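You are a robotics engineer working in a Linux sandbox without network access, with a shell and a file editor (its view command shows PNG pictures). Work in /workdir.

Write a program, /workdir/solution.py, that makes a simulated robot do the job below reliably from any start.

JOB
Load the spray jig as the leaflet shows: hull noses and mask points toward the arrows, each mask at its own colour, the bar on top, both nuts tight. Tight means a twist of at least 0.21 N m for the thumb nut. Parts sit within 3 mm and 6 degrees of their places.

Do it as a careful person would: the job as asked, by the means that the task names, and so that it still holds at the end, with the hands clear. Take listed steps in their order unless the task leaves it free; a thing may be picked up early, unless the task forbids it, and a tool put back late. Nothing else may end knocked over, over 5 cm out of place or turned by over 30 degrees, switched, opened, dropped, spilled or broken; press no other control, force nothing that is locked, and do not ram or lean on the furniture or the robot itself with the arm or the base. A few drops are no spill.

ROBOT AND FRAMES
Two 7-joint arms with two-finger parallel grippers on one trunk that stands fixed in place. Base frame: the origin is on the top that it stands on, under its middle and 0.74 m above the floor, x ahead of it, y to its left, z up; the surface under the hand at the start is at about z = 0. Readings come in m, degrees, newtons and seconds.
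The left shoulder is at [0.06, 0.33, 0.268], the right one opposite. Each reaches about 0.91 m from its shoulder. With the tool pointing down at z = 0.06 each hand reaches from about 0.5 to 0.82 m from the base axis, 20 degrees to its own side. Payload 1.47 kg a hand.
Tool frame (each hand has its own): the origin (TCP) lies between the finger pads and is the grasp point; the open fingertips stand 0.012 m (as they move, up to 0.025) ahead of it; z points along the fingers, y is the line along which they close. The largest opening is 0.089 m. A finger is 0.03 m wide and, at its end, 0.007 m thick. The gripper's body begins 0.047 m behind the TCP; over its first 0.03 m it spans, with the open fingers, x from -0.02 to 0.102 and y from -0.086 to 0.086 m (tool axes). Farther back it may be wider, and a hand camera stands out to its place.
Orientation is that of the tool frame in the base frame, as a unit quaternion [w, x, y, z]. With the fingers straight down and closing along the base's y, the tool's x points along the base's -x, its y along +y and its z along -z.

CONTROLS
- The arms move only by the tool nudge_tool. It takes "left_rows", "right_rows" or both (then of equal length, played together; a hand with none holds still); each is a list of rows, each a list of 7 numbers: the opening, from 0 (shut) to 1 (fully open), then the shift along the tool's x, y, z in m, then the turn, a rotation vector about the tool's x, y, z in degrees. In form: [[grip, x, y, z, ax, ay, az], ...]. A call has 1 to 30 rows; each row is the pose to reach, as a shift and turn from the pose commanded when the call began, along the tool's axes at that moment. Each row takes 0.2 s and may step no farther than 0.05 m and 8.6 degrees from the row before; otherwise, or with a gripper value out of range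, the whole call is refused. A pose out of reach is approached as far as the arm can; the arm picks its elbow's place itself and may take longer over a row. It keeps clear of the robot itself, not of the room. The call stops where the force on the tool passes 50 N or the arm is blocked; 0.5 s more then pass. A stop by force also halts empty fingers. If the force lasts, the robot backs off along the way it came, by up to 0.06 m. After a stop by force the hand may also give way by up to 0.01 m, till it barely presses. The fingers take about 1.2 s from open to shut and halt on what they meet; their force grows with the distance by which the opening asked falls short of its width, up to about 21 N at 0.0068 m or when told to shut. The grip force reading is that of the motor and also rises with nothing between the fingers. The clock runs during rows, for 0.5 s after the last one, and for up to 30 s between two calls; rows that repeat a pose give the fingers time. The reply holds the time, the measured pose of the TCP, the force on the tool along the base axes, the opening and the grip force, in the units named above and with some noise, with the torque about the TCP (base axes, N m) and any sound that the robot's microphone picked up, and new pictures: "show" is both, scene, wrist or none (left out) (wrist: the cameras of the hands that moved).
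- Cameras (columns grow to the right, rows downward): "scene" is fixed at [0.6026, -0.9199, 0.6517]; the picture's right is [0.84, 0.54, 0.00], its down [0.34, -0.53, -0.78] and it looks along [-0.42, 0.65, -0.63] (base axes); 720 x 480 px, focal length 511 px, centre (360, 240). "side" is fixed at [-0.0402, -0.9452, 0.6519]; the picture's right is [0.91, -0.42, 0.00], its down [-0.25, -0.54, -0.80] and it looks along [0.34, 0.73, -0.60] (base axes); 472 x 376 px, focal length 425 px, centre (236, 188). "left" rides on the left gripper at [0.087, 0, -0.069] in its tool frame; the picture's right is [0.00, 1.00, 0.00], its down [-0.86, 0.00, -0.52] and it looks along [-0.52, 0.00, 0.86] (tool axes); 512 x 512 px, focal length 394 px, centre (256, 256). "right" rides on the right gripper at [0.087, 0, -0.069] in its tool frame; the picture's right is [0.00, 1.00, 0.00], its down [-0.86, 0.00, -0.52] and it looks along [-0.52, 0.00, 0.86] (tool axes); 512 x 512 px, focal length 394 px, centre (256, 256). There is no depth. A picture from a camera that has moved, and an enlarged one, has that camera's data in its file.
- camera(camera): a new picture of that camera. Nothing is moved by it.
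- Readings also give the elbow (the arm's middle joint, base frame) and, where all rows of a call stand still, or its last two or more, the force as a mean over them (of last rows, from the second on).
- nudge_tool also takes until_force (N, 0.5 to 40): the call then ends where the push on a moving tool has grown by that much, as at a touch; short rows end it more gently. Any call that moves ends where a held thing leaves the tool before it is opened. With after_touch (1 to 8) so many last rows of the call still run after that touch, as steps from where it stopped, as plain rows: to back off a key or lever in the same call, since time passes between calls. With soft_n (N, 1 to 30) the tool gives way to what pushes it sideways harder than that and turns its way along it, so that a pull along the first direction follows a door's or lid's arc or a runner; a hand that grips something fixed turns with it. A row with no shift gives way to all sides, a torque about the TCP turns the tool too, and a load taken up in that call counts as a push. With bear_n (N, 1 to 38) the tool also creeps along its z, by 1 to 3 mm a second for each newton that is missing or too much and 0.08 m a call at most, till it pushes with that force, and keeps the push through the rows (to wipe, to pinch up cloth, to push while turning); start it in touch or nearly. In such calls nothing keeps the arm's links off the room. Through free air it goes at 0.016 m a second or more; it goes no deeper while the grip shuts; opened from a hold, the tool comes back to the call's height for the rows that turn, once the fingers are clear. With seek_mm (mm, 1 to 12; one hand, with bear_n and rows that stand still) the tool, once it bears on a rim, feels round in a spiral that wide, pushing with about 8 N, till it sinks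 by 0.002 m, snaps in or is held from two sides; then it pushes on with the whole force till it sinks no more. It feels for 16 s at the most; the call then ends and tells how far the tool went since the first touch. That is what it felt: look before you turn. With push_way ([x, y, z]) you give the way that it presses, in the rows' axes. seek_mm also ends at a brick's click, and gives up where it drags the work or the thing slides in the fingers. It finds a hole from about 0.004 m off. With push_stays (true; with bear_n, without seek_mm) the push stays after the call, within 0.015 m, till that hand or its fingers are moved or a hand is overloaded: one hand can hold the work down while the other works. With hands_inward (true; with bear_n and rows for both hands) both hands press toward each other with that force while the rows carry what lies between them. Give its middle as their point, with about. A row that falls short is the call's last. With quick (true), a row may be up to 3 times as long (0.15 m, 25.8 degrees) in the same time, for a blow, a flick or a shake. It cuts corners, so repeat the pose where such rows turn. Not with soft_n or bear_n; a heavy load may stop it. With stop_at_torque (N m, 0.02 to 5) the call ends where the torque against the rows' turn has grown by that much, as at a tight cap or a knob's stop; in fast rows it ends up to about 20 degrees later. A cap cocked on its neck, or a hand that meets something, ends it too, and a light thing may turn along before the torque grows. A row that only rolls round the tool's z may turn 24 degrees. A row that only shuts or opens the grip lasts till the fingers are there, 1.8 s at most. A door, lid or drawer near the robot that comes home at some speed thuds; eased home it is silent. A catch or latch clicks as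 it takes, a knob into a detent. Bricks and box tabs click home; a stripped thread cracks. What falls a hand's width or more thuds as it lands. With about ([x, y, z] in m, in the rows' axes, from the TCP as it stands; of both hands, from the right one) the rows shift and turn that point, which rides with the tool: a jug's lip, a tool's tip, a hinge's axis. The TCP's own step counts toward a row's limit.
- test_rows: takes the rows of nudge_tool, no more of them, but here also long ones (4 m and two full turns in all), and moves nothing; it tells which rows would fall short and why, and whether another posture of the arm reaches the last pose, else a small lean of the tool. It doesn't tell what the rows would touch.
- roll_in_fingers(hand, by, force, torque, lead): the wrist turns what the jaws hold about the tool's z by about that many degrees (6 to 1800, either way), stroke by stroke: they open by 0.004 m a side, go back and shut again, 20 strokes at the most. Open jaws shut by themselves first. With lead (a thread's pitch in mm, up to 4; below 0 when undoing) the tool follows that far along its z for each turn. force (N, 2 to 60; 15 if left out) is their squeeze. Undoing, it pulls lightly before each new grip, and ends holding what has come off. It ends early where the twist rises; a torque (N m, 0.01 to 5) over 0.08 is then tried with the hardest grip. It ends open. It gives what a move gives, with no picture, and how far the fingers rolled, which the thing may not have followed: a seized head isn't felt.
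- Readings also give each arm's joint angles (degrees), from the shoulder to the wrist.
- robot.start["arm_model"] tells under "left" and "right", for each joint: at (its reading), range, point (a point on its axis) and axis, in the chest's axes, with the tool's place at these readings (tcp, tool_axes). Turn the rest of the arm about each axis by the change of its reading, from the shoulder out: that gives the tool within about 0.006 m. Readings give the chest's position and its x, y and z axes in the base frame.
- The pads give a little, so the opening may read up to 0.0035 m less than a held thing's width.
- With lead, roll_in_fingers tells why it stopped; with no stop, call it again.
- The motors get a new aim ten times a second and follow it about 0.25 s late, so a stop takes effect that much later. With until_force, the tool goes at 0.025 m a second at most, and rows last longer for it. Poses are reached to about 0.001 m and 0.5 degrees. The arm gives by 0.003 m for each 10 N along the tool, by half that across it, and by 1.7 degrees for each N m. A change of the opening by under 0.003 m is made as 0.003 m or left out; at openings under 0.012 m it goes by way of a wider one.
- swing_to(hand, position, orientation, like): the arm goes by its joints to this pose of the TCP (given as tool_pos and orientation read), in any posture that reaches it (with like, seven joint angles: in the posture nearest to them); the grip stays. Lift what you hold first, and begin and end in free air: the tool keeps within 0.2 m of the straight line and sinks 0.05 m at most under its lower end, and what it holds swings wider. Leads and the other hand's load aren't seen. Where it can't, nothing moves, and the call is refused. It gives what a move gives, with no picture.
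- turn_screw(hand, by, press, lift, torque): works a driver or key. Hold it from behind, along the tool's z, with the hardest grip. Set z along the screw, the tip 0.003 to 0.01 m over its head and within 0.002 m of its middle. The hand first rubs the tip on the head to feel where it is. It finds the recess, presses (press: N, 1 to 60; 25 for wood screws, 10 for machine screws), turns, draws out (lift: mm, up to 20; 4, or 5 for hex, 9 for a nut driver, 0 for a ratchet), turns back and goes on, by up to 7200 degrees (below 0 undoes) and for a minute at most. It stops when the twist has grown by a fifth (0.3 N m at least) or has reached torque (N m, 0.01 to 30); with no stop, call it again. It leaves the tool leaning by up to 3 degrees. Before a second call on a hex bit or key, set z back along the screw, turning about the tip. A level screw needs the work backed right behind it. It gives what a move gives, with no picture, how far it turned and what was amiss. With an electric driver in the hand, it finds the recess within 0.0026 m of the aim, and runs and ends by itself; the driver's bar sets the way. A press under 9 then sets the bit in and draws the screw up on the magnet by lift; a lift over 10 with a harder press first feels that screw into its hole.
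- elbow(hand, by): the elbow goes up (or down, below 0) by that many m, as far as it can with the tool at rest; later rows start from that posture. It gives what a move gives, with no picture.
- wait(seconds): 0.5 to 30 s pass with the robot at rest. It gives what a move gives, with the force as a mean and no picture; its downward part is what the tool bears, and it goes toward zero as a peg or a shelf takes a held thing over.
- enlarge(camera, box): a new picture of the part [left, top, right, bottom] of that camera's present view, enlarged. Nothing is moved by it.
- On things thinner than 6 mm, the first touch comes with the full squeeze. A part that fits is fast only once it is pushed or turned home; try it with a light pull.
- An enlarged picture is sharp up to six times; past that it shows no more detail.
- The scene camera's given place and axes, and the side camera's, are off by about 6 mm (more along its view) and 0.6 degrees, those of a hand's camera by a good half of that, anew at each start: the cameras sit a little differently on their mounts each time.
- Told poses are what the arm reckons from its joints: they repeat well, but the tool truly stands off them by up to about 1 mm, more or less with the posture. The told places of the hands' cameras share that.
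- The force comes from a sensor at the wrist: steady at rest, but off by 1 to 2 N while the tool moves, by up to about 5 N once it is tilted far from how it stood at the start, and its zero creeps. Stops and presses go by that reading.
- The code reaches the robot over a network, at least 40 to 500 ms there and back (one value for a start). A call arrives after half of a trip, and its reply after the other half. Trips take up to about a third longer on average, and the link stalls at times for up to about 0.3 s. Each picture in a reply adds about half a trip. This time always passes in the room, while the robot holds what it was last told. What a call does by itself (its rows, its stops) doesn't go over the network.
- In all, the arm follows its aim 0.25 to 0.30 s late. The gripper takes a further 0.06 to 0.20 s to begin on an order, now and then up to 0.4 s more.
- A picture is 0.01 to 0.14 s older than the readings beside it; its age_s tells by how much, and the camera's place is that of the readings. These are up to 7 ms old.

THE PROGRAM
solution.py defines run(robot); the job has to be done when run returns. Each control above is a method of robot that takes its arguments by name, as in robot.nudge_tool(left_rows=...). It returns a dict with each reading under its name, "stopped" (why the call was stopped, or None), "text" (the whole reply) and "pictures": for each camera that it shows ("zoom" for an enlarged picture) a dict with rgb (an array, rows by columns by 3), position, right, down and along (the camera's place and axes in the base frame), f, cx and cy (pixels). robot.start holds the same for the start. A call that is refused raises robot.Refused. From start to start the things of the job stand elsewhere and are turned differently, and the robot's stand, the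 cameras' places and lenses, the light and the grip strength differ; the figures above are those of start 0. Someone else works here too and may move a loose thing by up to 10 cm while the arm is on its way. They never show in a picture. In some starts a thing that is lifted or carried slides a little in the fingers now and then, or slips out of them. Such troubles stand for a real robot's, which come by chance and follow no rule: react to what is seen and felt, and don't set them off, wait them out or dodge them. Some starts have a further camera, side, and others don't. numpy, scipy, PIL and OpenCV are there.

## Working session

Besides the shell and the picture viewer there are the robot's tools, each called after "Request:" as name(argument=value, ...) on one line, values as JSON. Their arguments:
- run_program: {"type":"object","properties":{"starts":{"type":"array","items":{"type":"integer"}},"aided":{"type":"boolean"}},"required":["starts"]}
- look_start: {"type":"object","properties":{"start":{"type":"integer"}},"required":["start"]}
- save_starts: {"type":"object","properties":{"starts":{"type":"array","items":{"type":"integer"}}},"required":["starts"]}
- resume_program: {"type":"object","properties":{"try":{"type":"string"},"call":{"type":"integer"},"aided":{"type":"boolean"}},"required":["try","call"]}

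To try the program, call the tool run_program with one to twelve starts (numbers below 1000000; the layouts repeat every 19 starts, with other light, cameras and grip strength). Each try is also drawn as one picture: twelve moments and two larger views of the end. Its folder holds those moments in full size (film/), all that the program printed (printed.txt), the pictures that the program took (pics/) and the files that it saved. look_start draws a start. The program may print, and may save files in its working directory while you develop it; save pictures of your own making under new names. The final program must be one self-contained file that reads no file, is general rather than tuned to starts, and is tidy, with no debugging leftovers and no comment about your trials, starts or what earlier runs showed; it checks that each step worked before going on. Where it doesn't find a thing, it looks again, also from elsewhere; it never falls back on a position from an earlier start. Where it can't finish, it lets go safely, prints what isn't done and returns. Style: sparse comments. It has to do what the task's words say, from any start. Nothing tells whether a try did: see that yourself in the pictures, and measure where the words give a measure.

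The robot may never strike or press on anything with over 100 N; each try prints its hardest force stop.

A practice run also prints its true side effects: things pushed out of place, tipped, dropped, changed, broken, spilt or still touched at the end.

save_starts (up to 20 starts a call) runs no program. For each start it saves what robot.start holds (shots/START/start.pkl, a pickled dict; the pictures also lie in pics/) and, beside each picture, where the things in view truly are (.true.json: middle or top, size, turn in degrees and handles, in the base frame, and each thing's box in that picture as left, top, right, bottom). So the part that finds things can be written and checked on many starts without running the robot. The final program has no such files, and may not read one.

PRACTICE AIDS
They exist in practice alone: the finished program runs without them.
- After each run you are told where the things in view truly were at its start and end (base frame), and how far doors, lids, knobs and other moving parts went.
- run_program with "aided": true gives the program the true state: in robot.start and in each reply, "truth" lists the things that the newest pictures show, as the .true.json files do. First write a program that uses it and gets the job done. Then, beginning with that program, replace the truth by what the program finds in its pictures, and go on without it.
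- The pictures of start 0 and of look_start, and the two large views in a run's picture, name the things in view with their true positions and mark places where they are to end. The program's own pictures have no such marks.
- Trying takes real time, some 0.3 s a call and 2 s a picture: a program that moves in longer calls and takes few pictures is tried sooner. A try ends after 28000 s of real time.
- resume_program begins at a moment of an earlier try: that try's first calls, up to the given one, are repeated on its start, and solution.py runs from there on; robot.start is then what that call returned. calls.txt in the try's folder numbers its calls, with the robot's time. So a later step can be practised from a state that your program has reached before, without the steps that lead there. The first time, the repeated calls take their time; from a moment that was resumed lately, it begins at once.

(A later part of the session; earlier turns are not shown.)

```bash
cd /workdir && ls && cat src/00_head.py src/10_arm.py
```

```text
base.py
caps.py
dev.py
devfit.py
explore_base.py
geo.py
kin.py
main.py
mont.py
pics
runs
shots
solution.py
src
start0
summ.py
t1.py
t2.py
t3.py
t4.py
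t5.py
t6.py
t7.py
t_kin.py
v
"""Loads the spray jig: three hulls, three masks, the clamp bar and two thumb nuts."""
from dataclasses import dataclass

import cv2
import numpy as np
from scipy.ndimage import map_coordinates
from scipy.optimize import least_squares
from scipy.spatial.transform import Rotation

MM = 0.001
DEG = np.pi / 180
HANDS = ("left", "right")


class Trouble(Exception):
    """A step did not work; the caller may try it again another way."""


# ---------------------------------------------------------------- frames

def turn_about(axis, angle):
    c, s = np.cos(angle), np.sin(angle)
    i, j = (axis + 1) % 3, (axis + 2) % 3
    m = np.zeros(np.shape(angle) + (3, 3))
    m[..., axis, axis] = 1
    m[..., i, i], m[..., i, j], m[..., j, i], m[..., j, j] = c, -s, s, c
    return m


def ry(angle):
    return turn_about(1, angle)


def rz(angle):
    return turn_about(2, angle)


def frame(place=(0, 0, 0), axes=None):
    m = np.eye(4)
    m[:3, 3] = place
    if axes is not None:
        m[:3, :3] = axes
    return m


def flat(x, y, yaw=0.0, z=0.0):
    return frame((x, y, z), rz(yaw))


def small(six):
    return frame(six[:3], Rotation.from_rotvec(six[3:]).as_matrix())


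def six_of(m):
    return np.r_[m[:3, 3], Rotation.from_matrix(m[:3, :3]).as_rotvec()]


def inv(m):
    return frame(-m[:3, :3].T @ m[:3, 3], m[:3, :3].T)


def carry(m, points):
    return np.asarray(points) @ m[:3, :3].T + m[:3, 3]


def raised(m, dz):
    return frame((0, 0, dz)) @ m


def yaw_of(m):
    return np.arctan2(m[1, 0], m[0, 0])


def tilt_of(m):
    return np.arccos(min(1.0, m[2, 2]))


def wrap(angle):
    return (angle + np.pi) % (2 * np.pi) - np.pi


def unit(v):
    return v / np.maximum(np.linalg.norm(v, axis=-1, keepdims=True), 1e-12)


def apart(a, b):
    """Distance and angle between two frames."""
    d = six_of(inv(a) @ b)
    return np.linalg.norm(d[:3]), np.linalg.norm(d[3:])


def fingers_down(x, y, z, yaw):
    """Tool frame with its x, the camera's side, toward yaw."""
    return frame((x, y, z), rz(yaw) @ np.diag([1.0, -1.0, -1.0]))



def other_hand(hand):
    return HANDS[hand == "left"]

# ---------------------------------------------------------------- the arms' shape and reach

FULL_OPENING = 0.0888

# Outline of the left arm in mm, link by link, as radius and polyline; the right arm mirrors it.
LINKS = (
    (50, ((0, 0, 0), (0, -95, 0), (0, -85, 100), (0, 0, 172))),
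    (49, ((0, 0, 172), (0, -20, 232), (52, -20, 293))),
    (48, ((0, -20, 0), (0, 85, 0), (-70, 85, 40), (-77, 80, 115), (-77, 0, 130), (-77, 0, 170))),
    (39, ((0, 0, -170), (0, 65, -70), (0, 70, 0))),
    (43, ((0, 60, 0), (0, -15, 0), (-76, 0, 0), (-76, 0, 105))),
)


def beads(radius, line, spacing):
    line = np.array(line, float)
    out = [line[:1]]
    for a, b in zip(line, line[1:]):
        out.append(np.linspace(a, b, int(np.ceil(np.linalg.norm(b - a) / spacing)) + 1)[1:])
    out = np.vstack(out)
    return np.c_[out, np.full(len(out), radius)] * MM


def tip_reach(opening):
    """How far the fingertips stand ahead of the TCP."""
    return np.sqrt(0.055 ** 2 - max(0.0, opening / 2 - 0.009) ** 2) - 0.030


def hand_balls(opening):
    w, tip = opening / 2 / MM, tip_reach(opening) / MM
    parts = [beads(27, ((0, -26, -72), (0, 26, -72)), 30), beads(31, ((0, -20, -110), (0, 20, -110)), 40),
             beads(20, ((-32, 0, -88),), 1), beads(19, ((85, 0, -72),), 1), beads(10, ((58, 0, -90),), 1)]
    for s in (-1, 1):
        parts.append(beads(9, ((0, s * (w + 12), tip - 44), (0, s * (46 + 0.73 * w), 1.95 * tip - 92)), 10))
        parts += [beads(7, ((x, s * (w + 5), tip - 7), (x, s * (w + 6), tip - 37)), 15) for x in (-9, 9)]
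    return np.vstack(parts)


class Arm:
    """Kinematics of one arm, for many postures at a time."""

    def __init__(self, start, hand):
        model = start["arm_model"][hand]
        chest = frame(start["chest position"])
        moved, points, axes = np.eye(4), [], []
        for at, point, axis in zip(model["at"], np.array(model["point"]), np.array(model["axis"])):
            points.append(carry(chest @ moved, point))
            axes.append(moved[:3, :3] @ axis)
            back = Rotation.from_rotvec(-unit(axis) * at * DEG).as_matrix()
            moved = moved @ frame(point - back @ point, back)
        tcp = carry(chest @ moved, model["tcp"])
        self.sign = np.sign(np.sum(axes, axis=1))
        self.rest = np.round(moved[:3, :3] @ np.array(model["tool_axes"]).T)
        self.shoulder = points[1]
        self.upper, self.fore, self.hand = (
            v * (1, 0, 1) for v in (points[3] - points[1], points[5] - points[3], tcp - points[5]))
        self.low, self.high = np.array(model["range"]).T * DEG
        side = np.sign(self.shoulder[1])
        self.links = [beads(r, line, 45) * (1, side, 1, 1) for r, line in LINKS]
        self.column = beads(50, ((0, 0, 25), (0, 0, 230)), 35) + np.r_[self.shoulder[:2], 0, 0]

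    def chain(self, q):
        """Origins and axes of the five links and of the tool."""
        t = np.atleast_2d(q) * self.sign
        m2 = rz(t[:, 0]) @ ry(t[:, 1])
        m3 = m2 @ rz(t[:, 2])
        m4 = m3 @ ry(t[:, 3])
        m5 = m4 @ rz(t[:, 4])
        m6 = m5 @ ry(t[:, 5])
        shoulder = np.broadcast_to(self.shoulder, (len(t), 3))
        elbow = shoulder + m3 @ self.upper
        wrist = elbow + m4 @ self.fore
        return ((shoulder, shoulder, elbow, wrist, wrist, wrist + m6 @ self.hand),
                (m2, m3, m4, m5, m6, m6 @ rz(t[:, 6]) @ self.rest))

    def tool(self, q):
        places, axes = self.chain(q)
        return frame(places[-1][0], axes[-1][0])

    def balls(self, q, hand):
        """Balls that cover each link and the hand."""
        return [np.concatenate([p[:, None] + b[:, :3] @ m.transpose(0, 2, 1),
                                np.broadcast_to(b[:, 3:], (len(p), len(b), 1))], axis=2)
                for p, m, b in zip(*self.chain(q), self.links + [hand])]

    def jacobian(self, q):
        (s, _, e, w, _, p), (m2, m3, m4, m5, m6, tool) = self.chain(q)
        up = np.broadcast_to((0.0, 0.0, 1.0), s.shape)
        axes = np.stack([up, m2[..., 1], m3[..., 2], m4[..., 1], m5[..., 2], m6[..., 1], m6[..., 2]], 1)
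        axes = axes * self.sign[:, None]
        levers = p[:, None] - np.stack([s, s, s, e, w, w, p], 1)
        return np.concatenate([np.cross(axes, levers), 0.3 * axes], 2).transpose(0, 2, 1), p, tool

    def follow(self, q, target, steps=8):
        """Postures reached by the least joint motion to a tool frame, and whether they got there."""
        q = np.array(np.atleast_2d(q))
        for left in [*range(steps, 0, -1), 1, 1]:
            j, p, tool = self.jacobian(q)
            spin = Rotation.from_matrix(target[:3, :3] @ tool.transpose(0, 2, 1)).as_rotvec()
            miss = np.c_[target[:3, 3] - p, 0.3 * spin]
            pull = np.linalg.solve(j @ j.transpose(0, 2, 1) + 1e-5 * np.eye(6), miss[..., None] / left)
            q += np.clip((j.transpose(0, 2, 1) @ pull)[..., 0], -0.4, 0.4)
        return q, np.linalg.norm(miss, axis=1) < MM

    def ease(self, q):
        """How far postures are from losing a direction of motion."""
        return np.linalg.svd(self.jacobian(q)[0], compute_uv=False)[:, -1]

    def play(self, q):
        return np.minimum(q - self.low, self.high - q).min(-1)

    def postures(self, target, step=5 * DEG):
        """All postures that reach a tool frame, sampled over the last joint."""
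        t7 = np.arange(self.low[6], self.high[6], step)
        m6 = target[:3, :3] @ self.rest.T @ rz(-t7)
        span = target[:3, 3] - m6 @ self.hand - self.shoulder
        u, v = np.linalg.norm(self.upper), np.linalg.norm(self.fore)
        cos = ((span ** 2).sum(1) - u * u - v * v) / (2 * u * v)
        t7, m6, span, cos = (a[np.abs(cos) < 1] for a in (t7, m6, span, cos))
        t4 = np.arccos(cos) + np.arctan2(*self.upper[::2]) - np.arctan2(*self.fore[::2])
        inner, span = unit(self.upper + ry(t4) @ self.fore), unit(span)
        y = np.broadcast_to((0.0, 1.0, 0.0), inner.shape)
        own = np.stack([inner, y, np.cross(inner, y)], 1)
        e1 = unit(np.cross((1e-4, 0, 1), span))
        e2 = np.cross(span, e1)
        fore = (own @ ry(t4))[..., 2]
        k0, k1, k2 = ((m6[..., 1] * e).sum(1) for e in (span, e1, e2))
        cos = -fore[:, 0] * k0 / (fore[:, 2] * np.hypot(k1, k2) + 1e-12)
        found = []
        for way in (-1, 1):
            swivel = (np.arctan2(-k1, k2) + way * np.arccos(np.clip(cos, -1, 1)))[:, None]
            across = np.cos(swivel) * e1 + np.sin(swivel) * e2
            m3 = np.stack([span, across, np.cross(span, across)], 2) @ own
            m = (m3 @ ry(t4)).transpose(0, 2, 1) @ m6
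            t5, t6 = np.arctan2(-m[:, 0, 1], m[:, 1, 1]), np.arctan2(-m[:, 2, 0], m[:, 2, 2])
            for s in (-1, 1):
                t = np.c_[np.arctan2(s * m3[:, 1, 2], s * m3[:, 0, 2]), s * np.arccos(np.clip(m3[:, 2, 2], -1, 1)),
                          np.arctan2(s * m3[:, 2, 1], -s * m3[:, 2, 0]), t4, t5, t6, t7]
                found.append(t[np.abs(cos) < 1] * self.sign)
        q = np.vstack(found)
        return q[self.play(q) > 0]


# ---------------------------------------------------------------- free space and paths

TRUNK = np.vstack([beads(45, ((-50, 0, 100), (-90, 0, 850)), 60), beads(55, ((0, 0, 15),), 1),
                   beads(30, ((-110, 0, 80), (45, 0, 80)), 30)])


def ball_gap(a, b):
    p, q = a[..., :3], np.swapaxes(b[..., :3], -1, -2)
    square = (p * p).sum(-1)[..., None] + (q * q).sum(-2)[..., None, :] - 2 * p @ q
    return (np.sqrt(np.maximum(square, 0)) - a[..., :, None, 3] - b[..., None, :, 3]).min((-1, -2))


def box_gap(balls, boxes):
    gap = np.full(len(balls), np.inf)
    for place, half in boxes:
        out = np.abs(carry(inv(place), balls[..., :3])) - half
        d = np.linalg.norm(np.maximum(out, 0), axis=-1) + np.minimum(out.max(-1), 0)
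        gap = np.minimum(gap, (d - balls[..., 3]).min(1))
    return gap


class Space:
    """What one arm must keep clear of: tall boxes in the room, the rest of the robot, and itself."""

    def __init__(self, arm, boxes, others, hand):
        self.arm, self.boxes, self.others, self.hand = arm, boxes, others, hand

    def slack(self, q, floor=-1.0):
        """Clearance left over; the hand and its load also stay above floor."""
        q = np.atleast_2d(q)
        if len(q) > 128 or not len(q):
            return np.concatenate([[]] + [self.slack(q[i:i + 128], floor) for i in range(0, len(q), 128)])
        root, upper, elbow, fore, wrist, hand = self.arm.balls(q, self.hand)
        links = np.concatenate([root, upper, elbow, fore, wrist], 1)
        outer = np.concatenate([fore, wrist, hand], 1)
        return np.min([
            box_gap(links, self.boxes) - 0.012, box_gap(hand, self.boxes) - 0.006,
            (links[..., 2] - links[..., 3]).min(1) - 0.1, (hand[..., 2] - hand[..., 3]).min(1) - floor,
            ball_gap(links, self.others) - 0.015, ball_gap(hand, self.others) - 0.008,
            ball_gap(outer, self.arm.column) - 0.004, ball_gap(elbow, self.arm.column),
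            ball_gap(outer, root), ball_gap(hand, np.concatenate([upper, elbow], 1)),
            ball_gap(hand[:, 5:], fore) + 0.005, 0.5 * (self.arm.play(q) - 3 * DEG)], axis=0)

    def strain(self, q):
        """How undesirable postures are; infinite where they collide."""
        slack = self.slack(q)
        cost = 120 * np.maximum(0, 0.035 - slack) + 40 * np.maximum(0, 0.09 - self.arm.ease(q))
        cost += 0.25 * (q[:, [0, 2, 4]] ** 2).sum(1) + 3 * np.maximum(0, 25 * DEG - self.arm.play(q))
        return np.where(slack > 0, cost, np.inf)

    def trace(self, q, frames):
        """Where postures end up after the tool has gone through frames, and their worst strain on the way."""
        q, worst = np.array(np.atleast_2d(q)), np.zeros(len(np.atleast_2d(q)))
        for target in frames:
            alive = np.flatnonzero(worst < np.inf)
            if not len(alive):
                break
            q[alive], there = self.arm.follow(q[alive], target, 1)
            worst[alive] = np.where(there, np.maximum(worst[alive], self.strain(q[alive])), np.inf)
        return q, worst

    def route(self, start, goal, floor, rng, direct=True, tries=300):
        """A chain of postures from start to goal whose straight joint moves are free, or None."""
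        need = min(0.008, self.slack([start, goal], floor).min() - 0.002)

        def free(a, b):
            q = np.linspace(a, b, int(np.abs(b - a).max() / (2.5 * DEG)) + 2)
            return all((self.slack(part, floor) > need).all() for part in (q[::5], q))

        def shortened(path):
            i = 0
            while direct and i < len(path) - 2:
                j = next(j for j in range(len(path) - 1, i, -1) if j == i + 1 or free(path[i], path[j]))
                path, i = path[:i + 1] + path[j:], i + 1
            return path

        def levelled(q, z):
            tool = self.arm.tool(q)
            return self.arm.follow(q, fingers_down(*tool[:2, 3], z, yaw_of(tool)), 4)[0][0]

        if direct and free(start, goal):
            return [start, goal]
        top = max(self.arm.tool(q)[2, 3] for q in (start, goal))
        for lift in (0.0, 0.05, 0.12, 0.2) if direct else ():
            shares = (0.25, 0.5, 0.75) if lift == 0 else (0.0, 0.25, 0.5, 0.75, 1.0)
            path = [start, *(levelled(start + s * (goal - start), top + lift) for s in shares), goal]
            if all(free(a, b) for a, b in zip(path, path[1:])):
                return shortened(path)
        trees = [[(start, None)], [(goal, None)]]
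        for n in range(tries):
            aim = start + rng.uniform() * (goal - start) + rng.normal(size=7) * rng.uniform(0.1, 0.9)
            aim = np.clip(aim, self.arm.low, self.arm.high)
            grown = []
            for tree in trees[::1 - 2 * (n % 2)]:
                near = min(tree, key=lambda node: np.linalg.norm(node[0] - aim))
                if not grown:
                    aim = near[0] + (aim - near[0]) * min(1, 0.7 / (np.linalg.norm(aim - near[0]) + 1e-9))
                if not free(near[0], aim):
                    break
                tree.append((aim, near))
                grown.append(tree)
            if len(grown) == 2:
                halves = [[], []]
                for half, tree in zip(halves, trees):
                    node = tree[-1]
                    while node:
                        half.append(node[0])
                        node = node[1]
                return shortened(halves[0][::-1] + halves[1][1:])
        return None
```

```bash
cd /workdir && cat src/30_rig.py dev.py main.py
```

```text
# ---------------------------------------------------------------- moving the robot

PARK = np.radians([0, -25, 0, 75, 0, 100, 0])
CLEAR = 0.098


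def between(a, b, step, turn=8 * DEG):
    """Frames along the straight way from a to b, without a."""
    d = six_of(inv(a) @ b)
    n = int(max(1, np.ceil(np.linalg.norm(d[:3]) / step), np.ceil(np.linalg.norm(d[3:]) / turn)))
    return [a @ small(d * i / n) for i in range(1, n + 1)]


class Rig:
    """The robot, with moves that are planned clear of the room."""

    def __init__(self, robot, room):
        self.robot, self.room, self.state = robot, room, robot.start
        self.arms = {hand: Arm(robot.start, hand) for hand in HANDS}
        self.aim = {hand: self.tool(hand) for hand in HANDS}
        self.grip = dict.fromkeys(HANDS, 1.0)
        self.rng = np.random.default_rng(0)

    def call(self, name, **args):
        try:
            reply = getattr(self.robot, name)(**args)
        except self.robot.Refused as refusal:
            raise Trouble(f"{name} was refused: {refusal}") from None
        if "left_tool_pos" in reply:
            self.state = reply
        return reply

    def tool(self, hand):
        w, x, y, z = self.state[f"{hand}_orientation"]
        return frame(self.state[f"{hand}_tool_pos"], Rotation.from_quat([x, y, z, w]).as_matrix())

    def joints(self, hand):
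        return np.radians(self.state[f"{hand}_joint angles"])

    def width(self, hand):
        return self.state[f"{hand}_width"]

    def force(self, hand):
        return np.array(self.state.get(f"{hand}_mean force", self.state[f"{hand}_contact_force"]))

    def space(self, hand, shape=None, other_parked=False):
        other = other_hand(hand)
        arm = self.arms[other]
        balls = arm.balls(PARK if other_parked else self.joints(other), hand_balls(FULL_OPENING))
        others = np.vstack([TRUNK, arm.column, np.concatenate(balls, 1)[0]])
        shape = hand_balls(self.width(hand)) if shape is None else shape
        return Space(self.arms[hand], self.room.tall(), others, shape)

    def play(self, hand, frames, **guard):
        """Goes through frames in one call; tells why it was stopped, if it was."""
        steps = [six_of(inv(self.aim[hand]) @ f) for f in frames]
        rows = [[self.grip[hand], *map(float, d[:3]), *map(float, d[3:] / DEG)] for d in steps]
        stopped = self.call("nudge_tool", **{f"{hand}_rows": rows}, **guard)["stopped"]
        # The commanded pose isn't told, so it is tracked and drawn toward the measured one.
        miss = six_of(inv(frames[-1]) @ self.tool(hand))
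        share = 1.0 if stopped or "soft_n" in guard or np.linalg.norm(miss[:3]) > 3 * MM else 0.4
        self.aim[hand] = frames[-1] @ small(share * miss)
        return stopped

    def glide(self, hand, *targets, step=0.03, hold=1):
        """Moves through free air along straight lines."""
        frames = [self.aim[hand]]
        for target in targets:
            frames += between(frames[-1], target, step)
        frames = frames[1:] + [targets[-1]] * hold
        for part in np.array_split(np.array(frames), int(np.ceil(len(frames) / 20))):
            stopped = self.play(hand, part)
            distance, angle = apart(self.tool(hand), part[-1])
            if stopped or distance > 8 * MM or angle > 4 * DEG:
                raise Trouble(stopped or f"the {hand} hand fell short")

    def settle(self, hand, target, distance=0.6 * MM, angle=0.4 * DEG):
        for _ in range(5):
            self.glide(hand, target)
            if np.all(np.less(apart(self.tool(hand), target), (distance, angle))):
                return

    def feel(self, hand, target, force, step=0.005, **guard):
        """Creeps toward target till the tool meets something; tells how far short it stopped."""
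        frames = between(self.aim[hand], target, max(step, apart(self.aim[hand], target)[0] / 28))
        self.play(hand, frames, until_force=force, **guard)
        return self.tool(hand)[2, 3] - target[2, 3]

    def jaws(self, hand, opening):
        self.grip[hand] = float(np.clip(opening / FULL_OPENING, 0, 1))
        if abs(self.width(hand) - opening) > MM:
            self.call("nudge_tool", **{f"{hand}_rows": [[self.grip[hand], 0, 0, 0, 0, 0, 0]]})
        return self.width(hand)

    def swing(self, hand, q):
        target = self.arms[hand].tool(q)
        x, y, z, w = map(float, Rotation.from_matrix(target[:3, :3]).as_quat())
        reply = self.call("swing_to", hand=hand, position=target[:3, 3].tolist(), orientation=[w, x, y, z],
                          like=np.degrees(q).tolist())
        self.aim[hand] = self.tool(hand)
        if reply["stopped"]:
            raise Trouble(reply["stopped"])

    def rise(self, hand):
        """Draws the hand straight up till it is above everything low."""
        balls = hand_balls(self.width(hand))
        lack = CLEAR + 0.006 - (carry(self.tool(hand), balls[:, :3])[:, 2] - balls[:, 3]).min()
        if lack > 0.004:
            self.glide(hand, raised(self.tool(hand), lack), hold=0)

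    def travel(self, hand, goal):
        """Takes the empty hand to a posture."""
        self.rise(hand)
        reason = f"no free way for the {hand} arm"
        for attempt in range(4):
            if np.abs(goal - self.joints(hand)).max() < 3 * DEG:
                return
            path = self.space(hand).route(self.joints(hand), goal, CLEAR - 0.01, self.rng, attempt == 0)
            if path is None:
                continue
            try:
                for a, b in zip(path, path[1:]):
                    for q in self.stages(hand, a, b):
                        self.swing(hand, q)
                        if np.abs(q - self.joints(hand)).max() > 25 * DEG:
                            raise Trouble(f"the {hand} arm took another posture")
                return
            except Trouble as trouble:
                reason = str(trouble)
        raise Trouble(reason)

    def stages(self, hand, a, b):
        """Splits a straight joint move into swings that keep the tool near a straight line."""
        way = self.arms[hand].chain(np.linspace(a, b, 9))[0][-1]
        bulge = np.linalg.norm(way - np.linspace(way[0], way[-1], 9), axis=1).max()
        if np.abs(b - a).max() < 100 * DEG and bulge < 0.12 and way[:, 2].min() > way[[0, -1], 2].min() - 0.03:
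            return [b]
        return self.stages(hand, a, (a + b) / 2) + self.stages(hand, (a + b) / 2, b)

    def park(self, hand):
        if apart(self.tool(hand), self.arms[hand].tool(PARK))[0] > 0.01:
            self.travel(hand, PARK)

    def effort(self, hand, q):
        return 0.3 * np.abs(q - self.joints(hand)) @ (1, 1, 1, 1, 1, 1, 0.3)

    def reach(self, hand, targets):
        """Takes the empty hand to whichever of the tool frames is easiest."""
        q = np.vstack([self.arms[hand].postures(target, 15 * DEG) for target in targets])
        cost = self.space(hand).strain(q) + self.effort(hand, q)
        if not np.isfinite(cost).any():
            raise Trouble(f"the {hand} hand can't get there")
        self.travel(hand, q[cost.argmin()])

import pickle
np.set_printoptions(precision=4,suppress=True,linewidth=200)
def note(r):
    return ' | '.join(l for l in r['text'].split('\n') if not any(l.startswith(p) for p in('t:','left_','right_','chest','head','left joints','right joints')))
def report(g,h,T,w):
    r=g.state;e=six_of(inv(T)@g.tool(h))
    print(w,h,r['t'],g.tool(h)[:3,3].round(4),'err',(e[:3]/MM).round(1),(e[3:]/DEG).round(2),'F',g.force(h),'M',r[h+'_moment'],'w',r[h+'_width'],r[h+'_grasp_force'],note(r)[:300])
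def snap(g,h,name,box=None):
    r=g.call('camera',camera=h) if box is None else g.call('enlarge',camera=h,box=box)
    pic=r['pictures'][h if box is None else 'zoom']
    cv2.imwrite(name+'.png',pic['rgb'][...,::-1]); pickle.dump((pic,{k:v for k,v in g.state.items() if k!='pictures'},r.get('truth')),open(name+'.pkl','wb'))
    return r.get('truth')
class TrueRoom:
    def __init__(s,truth):
        T={t['name']:t for t in truth}; jar=T['green paint jar']['centre']; L=T['spray jig leaflet']
        s.boxes=[(flat(0,jar[1]+0.93+1),np.array([3,1,3.])),(flat(jar[0]+0.09+1,0),np.array([1,3,3.])),
          (flat(*L['centre'][:2],(L['yaw']+90)*DEG,0.133)@frame(axes=ry(36*DEG)),np.array([0.01,0.215,0.17]))]
    def tall(s): return s.boxes
MOUNT=frame((0.0868,0,-0.0689),Rotation.from_matrix(np.array([[0,1,0],[-0.856,0,-0.517],[-0.517,0,0.856]]).T).as_matrix())
def views(c,at,rolls=range(0,360,30)):
    a=unit(np.array(at,float)-c); x=unit(np.cross((0.01,0,1),a)); B=np.array([x,np.cross(a,x),a]).T
    return [frame(c,B@rz(r*DEG))@inv(MOUNT) for r in rolls]
def run(robot):
    g=Rig(robot,TrueRoom(robot.start['truth']))
    things=list(robot.start['truth']); last={'t':things}
    def pose(t): return flat(*t['centre'][:2],(t['yaw']-90)*DEG)
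    J=pose([t for t in things if t['name']=='spray jig'][0])@flat(-0.005,0)
    def sn(h,n): last['t']=snap(g,h,n)
    def show(name):
        print('  TRUTH',[(t['name'][:8],(carry(inv(J),t['centre'])/MM).round(1).tolist(),t['yaw'],t['tilt'],t.get('foot_top_z')) for t in last['t'] if name in t['name'] and 'leaf' not in t['name'] and abs(t['centre'][1]-J[1,3])<.17 and abs(t['centre'][0]-J[0,3])<.1])
    LOG=[]; play=g.play
    def logged(h,frames,**k):
        q0=g.joints(h); t0=g.state['t']; r=play(h,frames,**k); LOG.append((h,q0,np.array(frames),g.joints(h),t0,g.state['t'],k,r)); pickle.dump(LOG,open('log.pkl','wb')); return r
    g.play=logged
    def way(h,a,b,k,bend):
        dy=wrap(yaw_of(b)-yaw_of(a))+k*2*np.pi; n=int(max(np.linalg.norm(b[:3,3]-a[:3,3])/.03,abs(dy)/(8*DEG)))+1
        s=np.arange(1,n+1)[:,None]/n; P=a[:3,3]+(b[:3,3]-a[:3,3])*s
        o=unit((a[:3,3]+b[:3,3])[:2]/2-g.arms[h].shoulder[:2]); P[:,:2]+=bend*4*s*(1-s)*o
        return [fingers_down(*p,yaw_of(a)+dy*t) for p,t in zip(P,s[:,0])]
    def move(h,P,D,Gs,w,name,up=0.1):
        g.jaws(h,w); best=(np.inf,)
        for G in Gs:
            for k,bend in [(k,b) for k in (-1,0,1) for b in (0,0.07)]:
                A=raised(P@G,0.1); B=raised(D@G,up-D[2,3]); W=way(h,A,B,k,bend)
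                if len(W)>36: continue
                Q=g.arms[h].postures(A,15*DEG); sp=g.space(h); c=sp.strain(Q); Q=Q[c<np.inf]
                q,c=sp.trace(Q,[raised(P@G,0.05),P@G,raised(P@G,0.05),A]+W+[D@G]); c=c+g.effort(h,Q)+len(W)*.03
                if c.min()<best[0]: best=(c.min(),Q[c.argmin()],G,W,q[c.argmin()])
        c,q,G,W,qe=best; print(name,'plan',round(c,1),np.degrees(q).round(),np.degrees(qe).round())
        g.travel(h,q); g.settle(h,raised(P@G,0.1)); sn(h,name+'_pre')
        if name[0] in 'hm':
            t=min((t for t in last['t'] if {'h':'cast','m':'mask'}[name[0]] in t['name'] and t['centre'][2]<.02),key=lambda t:np.linalg.norm(pose(t)[:3,3]-P[:3,3]),default=None)
            P2=None if t is None else pose(t)@flat(0.004*(name[0]=='h'),0)
            if P2 is not None and apart(P,P2)[0]>.003: print('moved'); return move(h,P2,D,Gs,w,name,up)
        g.glide(h,raised(P@G,0.04)); sn(h,name+'_near'); g.feel(h,P@G,5); report(g,h,P@G,'down'); g.jaws(h,0); g.glide(h,raised(P@G,0.1)); report(g,h,raised(P@G,0.1),'lifted')
        g.glide(h,*W); report(g,h,W[-1],'hover'); print('   joints',np.degrees(g.joints(h)).round()); g.settle(h,W[-1]); sn(h,name+'_hover')
        return D@G
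    for h in HANDS: g.park(h)
    h='left'
    hulls=[pose(t)@flat(0.004,0) for t in things if 'cast' in t['name']]
    for i,(P,y,err,soft) in enumerate(zip(hulls,(-0.09,0,0.09),((0,0),(0.0,0.0015),(0.001,0)),({},{},{}))):
        D=move(h,P,J@flat(err[0],y+err[1],0,0.014),[fingers_down(-0.017,0,0.0318,a) for a in (0,np.pi)],0.066,f'h{i}')
        g.settle(h,raised(D,0.016)); sn(h,f'h{i}_low')
        g.feel(h,raised(D,-0.003),5,0.003,**soft); report(g,h,D,'seat')
        g.jaws(h,0.056); g.glide(h,raised(g.tool(h),0.1)); sn(h,f'h{i}_after'); show('cast'); show('jig')
    g.park(h); h='right'
    for i,(c,y,err,soft) in enumerate(zip(('green','brown','white'),(-0.09,0,0.09),((0,0),(0.002,0.0),(0.0,-0.002)),({},{},{'soft_n':1}))):
        P=pose([t for t in list(last['t'])+things if c+' spray' in t['name']][0])
        D=move(h,P,J@flat(err[0],y+err[1],0,0.0275),[fingers_down(0,0,0.0393,a*np.pi/2) for a in range(4)],0.04,f'm{i}')
        g.settle(h,raised(D,0.016)); sn(h,f'm{i}_low')
        g.feel(h,raised(D,-0.005),5,0.003,**soft); report(g,h,D,'seat')
        g.jaws(h,0.03); g.glide(h,raised(g.tool(h),0.09)); sn(h,f'm{i}_after'); show('mask'); show('cast'); show('jig')
    P=pose([t for t in things if 'bar' in t['name']][0])@flat(0,0,np.pi/2)
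    D=move(h,P,J@flat(0,0,np.pi/2,0.0565),[fingers_down(0,0,0.0265,a) for a in (0,np.pi)],0.04,'b',0.12)
    g.settle(h,raised(D,0.032),0.5*MM,0.15*DEG); report(g,h,raised(D,0.032),'low'); sn(h,'b_low')
    try:
        g.reach('left',views(carry(J,(0.0,-0.30,0.22)),carry(J,(0,-0.148,0.083)))); sn('left','b_watch')
    except Trouble as e: print(e)
    g.feel(h,raised(D,-0.003),6,0.003); report(g,h,D,'seat'); sn('left','b_watch2')
    g.jaws(h,0.04); g.glide(h,raised(g.tool(h),0.1)); sn(h,'b_after'); show('bar'); show('jig')
    g.park('left')
    t=min((t for t in things if 'nut' in t['name']),key=lambda t:t['centre'][1]); P=flat(*t['centre'][:2],np.pi)
    D=move(h,P,J@flat(0,0.148,0,0.083),[fingers_down(0,0,0.0271,a*np.pi/2) for a in range(4)],0.05,'n',0.12)
    g.settle(h,raised(D,0.004)); sn(h,'n_low')
    g.feel(h,raised(D,-0.006),4,0.002); report(g,h,D,'seat')
    for i in range(5):
        q0=g.joints(h); r=g.call('roll_in_fingers',hand=h,by=1800 if i else 360,lead=1.25,torque=0.3); report(g,h,D,'roll'); print(np.degrees(q0),np.degrees(g.joints(h)),{k:v for k,v in r.items() if not k.startswith(('left','right','chest','text','truth'))}); sn(h,f'n_roll{i}'); show('nut')
        if r['stopped']: break
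    g.aim[h]=g.tool(h); g.jaws(h,0.05); g.glide(h,raised(g.tool(h),0.1)); sn(h,'n_after'); show('nut')
```

```bash
cd /workdir && cat devfit.py && cat t4.py t5.py && cat geo.py mont.py
```

```text
exec(open('/workdir/src/00_head.py').read())
import pickle
np.set_printoptions(precision=3,suppress=True,linewidth=200)
class Pic:
    def __init__(s,raw):
        s.rgb=raw['rgb'].astype(np.float32); s.told=frame(raw['position'],np.array([raw['right'],raw['down'],raw['along']]).T)
        u,_,v=np.linalg.svd(s.told[:3,:3]); s.told[:3,:3]=u@v
        s.f=raw['f']; s.c=np.array([raw['cx'],raw['cy']]); s.cam=s.told
    def proj(s,X,cam=None):
        Y=carry(inv(s.cam if cam is None else cam),X); return Y[...,:2]/np.maximum(Y[...,2:],1e-3)*s.f+s.c
    def at(s,uv):
        sh=uv.shape[:-1]; uv=(uv.reshape(len(uv),-1,2)-0.5).astype(np.float32)
        return cv2.remap(s.rgb,uv[...,0],uv[...,1],cv2.INTER_LINEAR,borderMode=cv2.BORDER_REPLICATE).reshape(sh+(3,))
    def back(s,uv,z):
        d=np.r_[(np.array(uv)-s.c)/s.f,1]@s.cam[:3,:3].T; return s.cam[:3,3]+d*(z-s.cam[2,3])/d[2]
def load(n,R='/workdir/runs/007_start12/'): return Pic(pickle.load(open(R+n+'.pkl','rb'))[0])
def seg(a,b,n,prof=((0,0),),tint=(0,0,0),m=0.1):
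    # a,b 3D mm ; inside on left ; prof: (outward, dz)
    a,b=np.array(a,float),np.array(b,float); t=unit(b-a); o=np.array([t[1],-t[0],0])
    P=a+np.linspace(m,1-m,n)[:,None]*(b-a); prof=(list(prof)*3)[:3]
    return np.stack([P+o*u+(0,0,z) for u,z in prof],1)*MM,np.tile(t,(n,1)),np.tile(o,(n,1)),np.tile(tint,(n,1))
def poly(C,z,ns,**k):
    return [seg((*C[i],z),(*C[(i+1)%len(C)],z),ns[i] if np.ndim(ns) else ns,**k) for i in range(len(C)) if not np.ndim(ns) or ns[i]]
def rect(x0,x1,y0,y1): return [(x0,y0),(x1,y0),(x1,y1),(x0,y1)]
def circ(x,y,z,r,n,prof=((0,0),),tint=(0,0,0)):
    a=np.arange(n)*2*np.pi/n; o=np.c_[np.cos(a),np.sin(a),0*a]; P=o*r+(x,y,z); prof=(list(prof)*3)[:3]
    return [(np.stack([P+o*u+(0,0,dz) for u,dz in prof],1)*MM,np.c_[-o[:,1],o[:,0],0*a],o,np.tile(tint,(n,1)))]
def join(L): return [np.concatenate(x) for x in zip(*L)]
def match(p,M,S,rng,thr=4):
    P,t,o,tint=S; W=carry(M,P); uv=p.proj(W); u0=uv[:,0]
    tt=unit(p.proj(W[:,0]+1e-4*t@M[:3,:3].T)-u0); n=np.c_[tt[:,1],-tt[:,0]]
    n*=np.sign(((p.proj(W[:,0]+1e-4*o@M[:3,:3].T)-u0)*n).sum(1))[:,None]
    k=(uv*n[:,None]).sum(2).argmax(1); u=uv[np.arange(len(k)),k]
    s=np.arange(-rng-1,rng+1.01,0.5)
    G=p.at(u[:,None,None]+s[None,:,None,None]*n[:,None,None]+np.array([-1.,0,1])[None,None,:,None]*tt[:,None,None]).mean(2)
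    d=G[:,:-2]-G[:,2:]; s=s[1:-1]
    has=np.abs(tint).sum(1)>0
    g=np.where(has[:,None],(d*unit(tint)[:,None]).sum(2),np.linalg.norm(d,axis=2))
    j=(g*np.exp(-0.5*(s/rng)**2))[:,1:-1].argmax(1)+1; i=np.arange(len(j))
    a,b,c=g[i,j-1],g[i,j],g[i,j+1]; off=s[j]+0.5*np.clip(0.5*(a-c)/np.minimum(a-2*b+c,-1e-6),-1,1)
    ok=(b>thr)&(u>3).all(1)&(u<509).all(1)&(G.max(2).min(1)>12)|(b>25)&(u>3).all(1)&(u<509).all(1)
    return np.flatnonzero(ok),k[ok],n[ok],(u+off[:,None]*n)[ok]
def bundle(pics,shape,geo,free,poses,rngs=(12,8,5,3,2,2),cam=None,camfree=True,own=0.0,thr=4):
    # poses: one flat pose (x,y,yaw)
    x=np.r_[np.zeros(6) if cam is None else cam,poses,[geo[k] for k in free],np.zeros(6*len(pics))]; x0=x.copy(); nf=len(free)
    def un(x):
        g=dict(geo); g.update(zip(free,x[9:9+nf])); 
        return [p.told@small(x[:6])@small(x[9+nf+6*i:][:6]*own) for i,p in enumerate(pics)],flat(*x[6:9]),shape(**g),g
    for r in rngs:
        C,M,S,g=un(x)
        for p,c in zip(pics,C): p.cam=c
        ms=[match(p,M,S,r*p.f/394,thr) for p in pics]
        def res(x):
            C,M,S,g=un(x); W=carry(M,S[0])
            e=[((p.proj(W[i,k],c)-u)*n).sum(1)*394/p.f for p,c,(i,k,n,u) in zip(pics,C,ms)]
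            return np.concatenate(e+[(x[:6]-x0[:6])*(10 if camfree else 1e5),x[9+nf:]*np.tile([1000]*3+[300]*3,len(pics)),(x[9:9+nf]-x0[9:9+nf])*0.05])
        sol=least_squares(res,x,loss='soft_l1' if r>4 else 'cauchy',f_scale=r/6,x_scale=np.r_[[1e-3]*9,[1]*nf,[1e-3]*6*len(pics)],max_nfev=8); x=sol.x
        print(r,len(sol.fun),'med',np.median(np.abs(sol.fun)).round(3))
    C,M,S,g=un(x)
    for p,c in zip(pics,C): p.cam=c
    print('cam',x[:3]/MM,x[3:6]/DEG,'pose',x[6:8]/MM,x[8]/DEG); print({k:round(float(g[k]),2) for k in free})
    return x,g,ms
def draw(p,M,S,m=None,z=2):
    im=cv2.resize(p.rgb[...,::-1].astype(np.uint8),None,fx=z,fy=z,interpolation=cv2.INTER_CUBIC)
    uv=p.proj(carry(M,S[0]))
    for q in (uv.reshape(-1,2) if m is None else uv[m[0],m[1]]): cv2.circle(im,tuple(int(v) for v in np.clip((q*z-.5)*16,-1e5,1e5)),16,(255,0,255),-1,cv2.LINE_AA,4)
    return im
from devfit import *
from mont import mont
x,g,C=pickle.load(open('v/cal12.pkl','rb')); cam=x[:6]
Y=(1,1,-2.2)
def mask(x0,x1,w,z,tx,tw,tz,kr,kz,sx0,sx1,sw):
    S=[seg((x0,w,z),(x0,-w,z),8,tint=Y,prof=((0,0),(0,-2))),seg((x1,-w,z),(x1,w,z),8,tint=Y)]
    S+=[seg((sx0,-w,z),(sx1,-w,z),12,tint=Y,prof=((0,0),(sw-w,-2),(sw-w,-z))),seg((sx1,w,z),(sx0,w,z),12,tint=Y,prof=((0,0),(sw-w,-2),(sw-w,-z)))]
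    S+=[seg((x1,-w,tz),(tx,-tw,tz),6),seg((tx,tw,tz),(x1,w,tz),6),seg((tx,-tw,tz),(tx,tw,tz),2,m=.3)]
    S+=circ(0,0,kz,kr,24,tint=(-1,-1,2.2),prof=((0,0),(0,z-kz)))
    return join(S)
G=dict(x0=-58,x1=35,w=27,z=13,tx=58,tw=3,tz=13,kr=9,kz=29,sx0=-48,sx1=30,sw=28.5)
out=[]
for names,pose in ((['Mw0','Mw1','Mw2','Mw3'],None),(['Mb0','Mb1'],None)):
    pics=[load(n) for n in names]
    t=[t for t in pickle.load(open('runs/007_start12/'+names[0]+'.pkl','rb'))[2] if ('white' if 'w' in names[0] else 'brown')+' spray' in t['name']][0]; print(t)
    x2,g2,ms=bundle(pics,mask,G,list(G) if len(names)>2 else ['tx','tw','tz','x0','x1','w','z'],[*t['centre'][:2],(t['yaw']-90)*DEG],rngs=(8,5,3,2,1.5),cam=cam,camfree=False,own=0.3)
    G=g2
    out+=[draw(p,flat(*x2[6:9]),mask(**g2),m) for p,m in zip(pics,ms)][:2]
def bar(L,w,z,hx,hr):
    return join(poly(rect(-L,L,-w,w),z,(40,4,40,4),tint=(1,-1,-.3),prof=((0,0),(0,-z)),m=.1)+circ(hx,0,z,hr,24,tint=(-1,0,0))+circ(-hx,0,z,hr,24,tint=(-1,0,0)))
pics=[load(n) for n in ('B0','B1','B4','J4','J5','J9')]
G=dict(L=165,w=12,z=12,hx=148,hr=4.7)
x2,g2,ms=bundle(pics,bar,G,list(G),[.441,.18,np.pi/2],rngs=(8,5,3,2,1.5),cam=cam,camfree=False,own=0.3)
out+=[draw(p,flat(*x2[6:9]),bar(**g2),m) for p,m in zip(pics,ms)][:1]
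def nut(r,hr,z=15):
    return join(circ(0,0,z,r,36,tint=(1,.3,-1.5),prof=((0,0),(0,-z)))+circ(0,0,z,hr,24,tint=(-1,-1,0)))
pics=[load('N2')]; G=dict(r=14.7,hr=4.3)
x2,g2,ms=bundle(pics,nut,G,list(G),[.575,-.058,0],rngs=(8,5,3,2,1.5),cam=cam,camfree=False)
out+=[draw(p,flat(*x2[6:9]),nut(**g2),m) for p,m in zip(pics,ms)][:1]
mont(out,'v/b.png',3,640)
from devfit import *
from mont import mont
T=(1,0,-1.2)
def hull(hr,hz,w,wz,nx,nz,tx,tz):
    S=circ(0,0,hz,hr,32,tint=(-1,-1,-1))
    S+=[seg((-50,-w,wz),(35,-w,wz),12,prof=((0,0),(0,7-wz))),seg((35,w,wz),(-50,w,wz),12,prof=((0,0),(0,7-wz)))]
    S+=[seg((nx,-15,nz),(nx,15,nz),6)]
    return join(S)
G=dict(hr=10.5,hz=21,w=24.5,wz=19,nx=47,nz=15,tx=-55,tz=19)
pics=[load(f'H{i}') for i in range(6)]+[load('Hs')]
t=[t for t in pickle.load(open('runs/007_start12/H0.pkl','rb'))[2] if 'cast' in t['name'] and t['centre'][0]>.45][0]; print(t)
yaw=(t['yaw']-90)*DEG
x,g,ms=bundle(pics,lambda **k:join(circ(0,0,k['hz'],k['hr'],32,tint=(-1,-1,-1))),G,[],[t['centre'][0]+.004*np.cos(yaw),t['centre'][1]+.004*np.sin(yaw),yaw],rngs=(20,12,8,5))
x[8]=yaw
x,g,ms=bundle(pics,hull,G,['hr','hz','w','wz','nx','nz'],x[6:9],rngs=(6,4,3,2),cam=x[:6],own=0.3)
M=flat(*x[6:9]); print('centre in hull',carry(inv(M),t['centre'])/MM)
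out=[draw(p,M,hull(**g),m) for p,m in zip(pics,ms)]
def orth(p,z):
    X=np.stack(list(np.meshgrid(np.arange(65,-65,-.2),np.arange(40,-40,-.2),indexing='ij'))+[np.full((650,400),z)],-1)*MM
    im=np.clip(p.at(p.proj(carry(M,X)))*1.6,0,255)[...,::-1].astype(np.uint8).copy()
    for k in range(25,650,50): im[k,::6]=(255,0,0)
    for k in range(0,400,50): im[::6,k]=(255,0,0)
    return im
p=pics[6]; X=np.stack([*np.meshgrid(np.arange(65,-65,-.1),np.arange(35,-10,-.1)),],-1); X=np.dstack([X[...,0],np.full(X.shape[:2],-24.7),X[...,1]])*MM
im=np.clip(p.at(p.proj(carry(M,X)))*1.8,0,255)[...,::-1].astype(np.uint8).copy(); im[50::50,::6]=(255,0,0); im[::6,50::100]=(255,0,0)
a=np.hstack([orth(pics[i],20) for i in (0,1,3,5)]); cv2.imwrite('v/b.png',np.vstack([a,np.hstack([im,np.zeros((450,300,3),np.uint8)])]))
import numpy as np,cv2,pickle,json
def cam(p): return np.array(p['position']),np.array([p['right'],p['down'],p['along']]),p['f'],p['cx'],p['cy']
def proj(p,X):
    c,R,f,cx,cy=cam(p); Y=(np.asarray(X)-c)@R.T; return Y[...,:2]/Y[...,2:]*f+[cx,cy]
def back(p,uv,z=0):
    c,R,f,cx,cy=cam(p); uv=np.asarray(uv,float); d=np.concatenate([(uv-[cx,cy])/f,np.ones(uv.shape[:-1]+(1,))],-1)@R
    return c+d*((z-c[2])/d[...,2:])
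def ortho(p,x0,x1,y0,y1,res,z=0):
    xs=np.arange(x0,x1,res);ys=np.arange(y0,y1,res)
    X=np.stack(list(np.meshgrid(xs,ys,indexing='ij'))+[np.full((len(xs),len(ys)),z)],-1)
    uv=proj(p,X).astype(np.float32)
    return cv2.remap(p['rgb'][...,::-1].copy(),uv[...,0]-.5,uv[...,1]-.5,cv2.INTER_LINEAR)
def start(s): return pickle.load(open(f'/workdir/shots/{s}/start.pkl','rb'))
import cv2,numpy as np,sys
def mont(files,out,cols=3,size=512):
    ims=[]
    for f in files:
        i=cv2.imread(f) if isinstance(f,str) else f
        s=size/max(i.shape[:2]); i=cv2.resize(i,None,fx=s,fy=s,interpolation=cv2.INTER_CUBIC if s>1 else cv2.INTER_AREA)
        c=np.zeros((size,size,3),np.uint8); c[:i.shape[0],:i.shape[1]]=i[:size,:size]; ims.append(c)
    while len(ims)%cols: ims.append(np.zeros_like(ims[0]))
    cv2.imwrite(out,np.vstack([np.hstack(ims[i:i+cols]) for i in range(0,len(ims),cols)]))
if __name__=='__main__':
    mont(sys.argv[4:],sys.argv[1],int(sys.argv[2]),int(sys.argv[3]))
```

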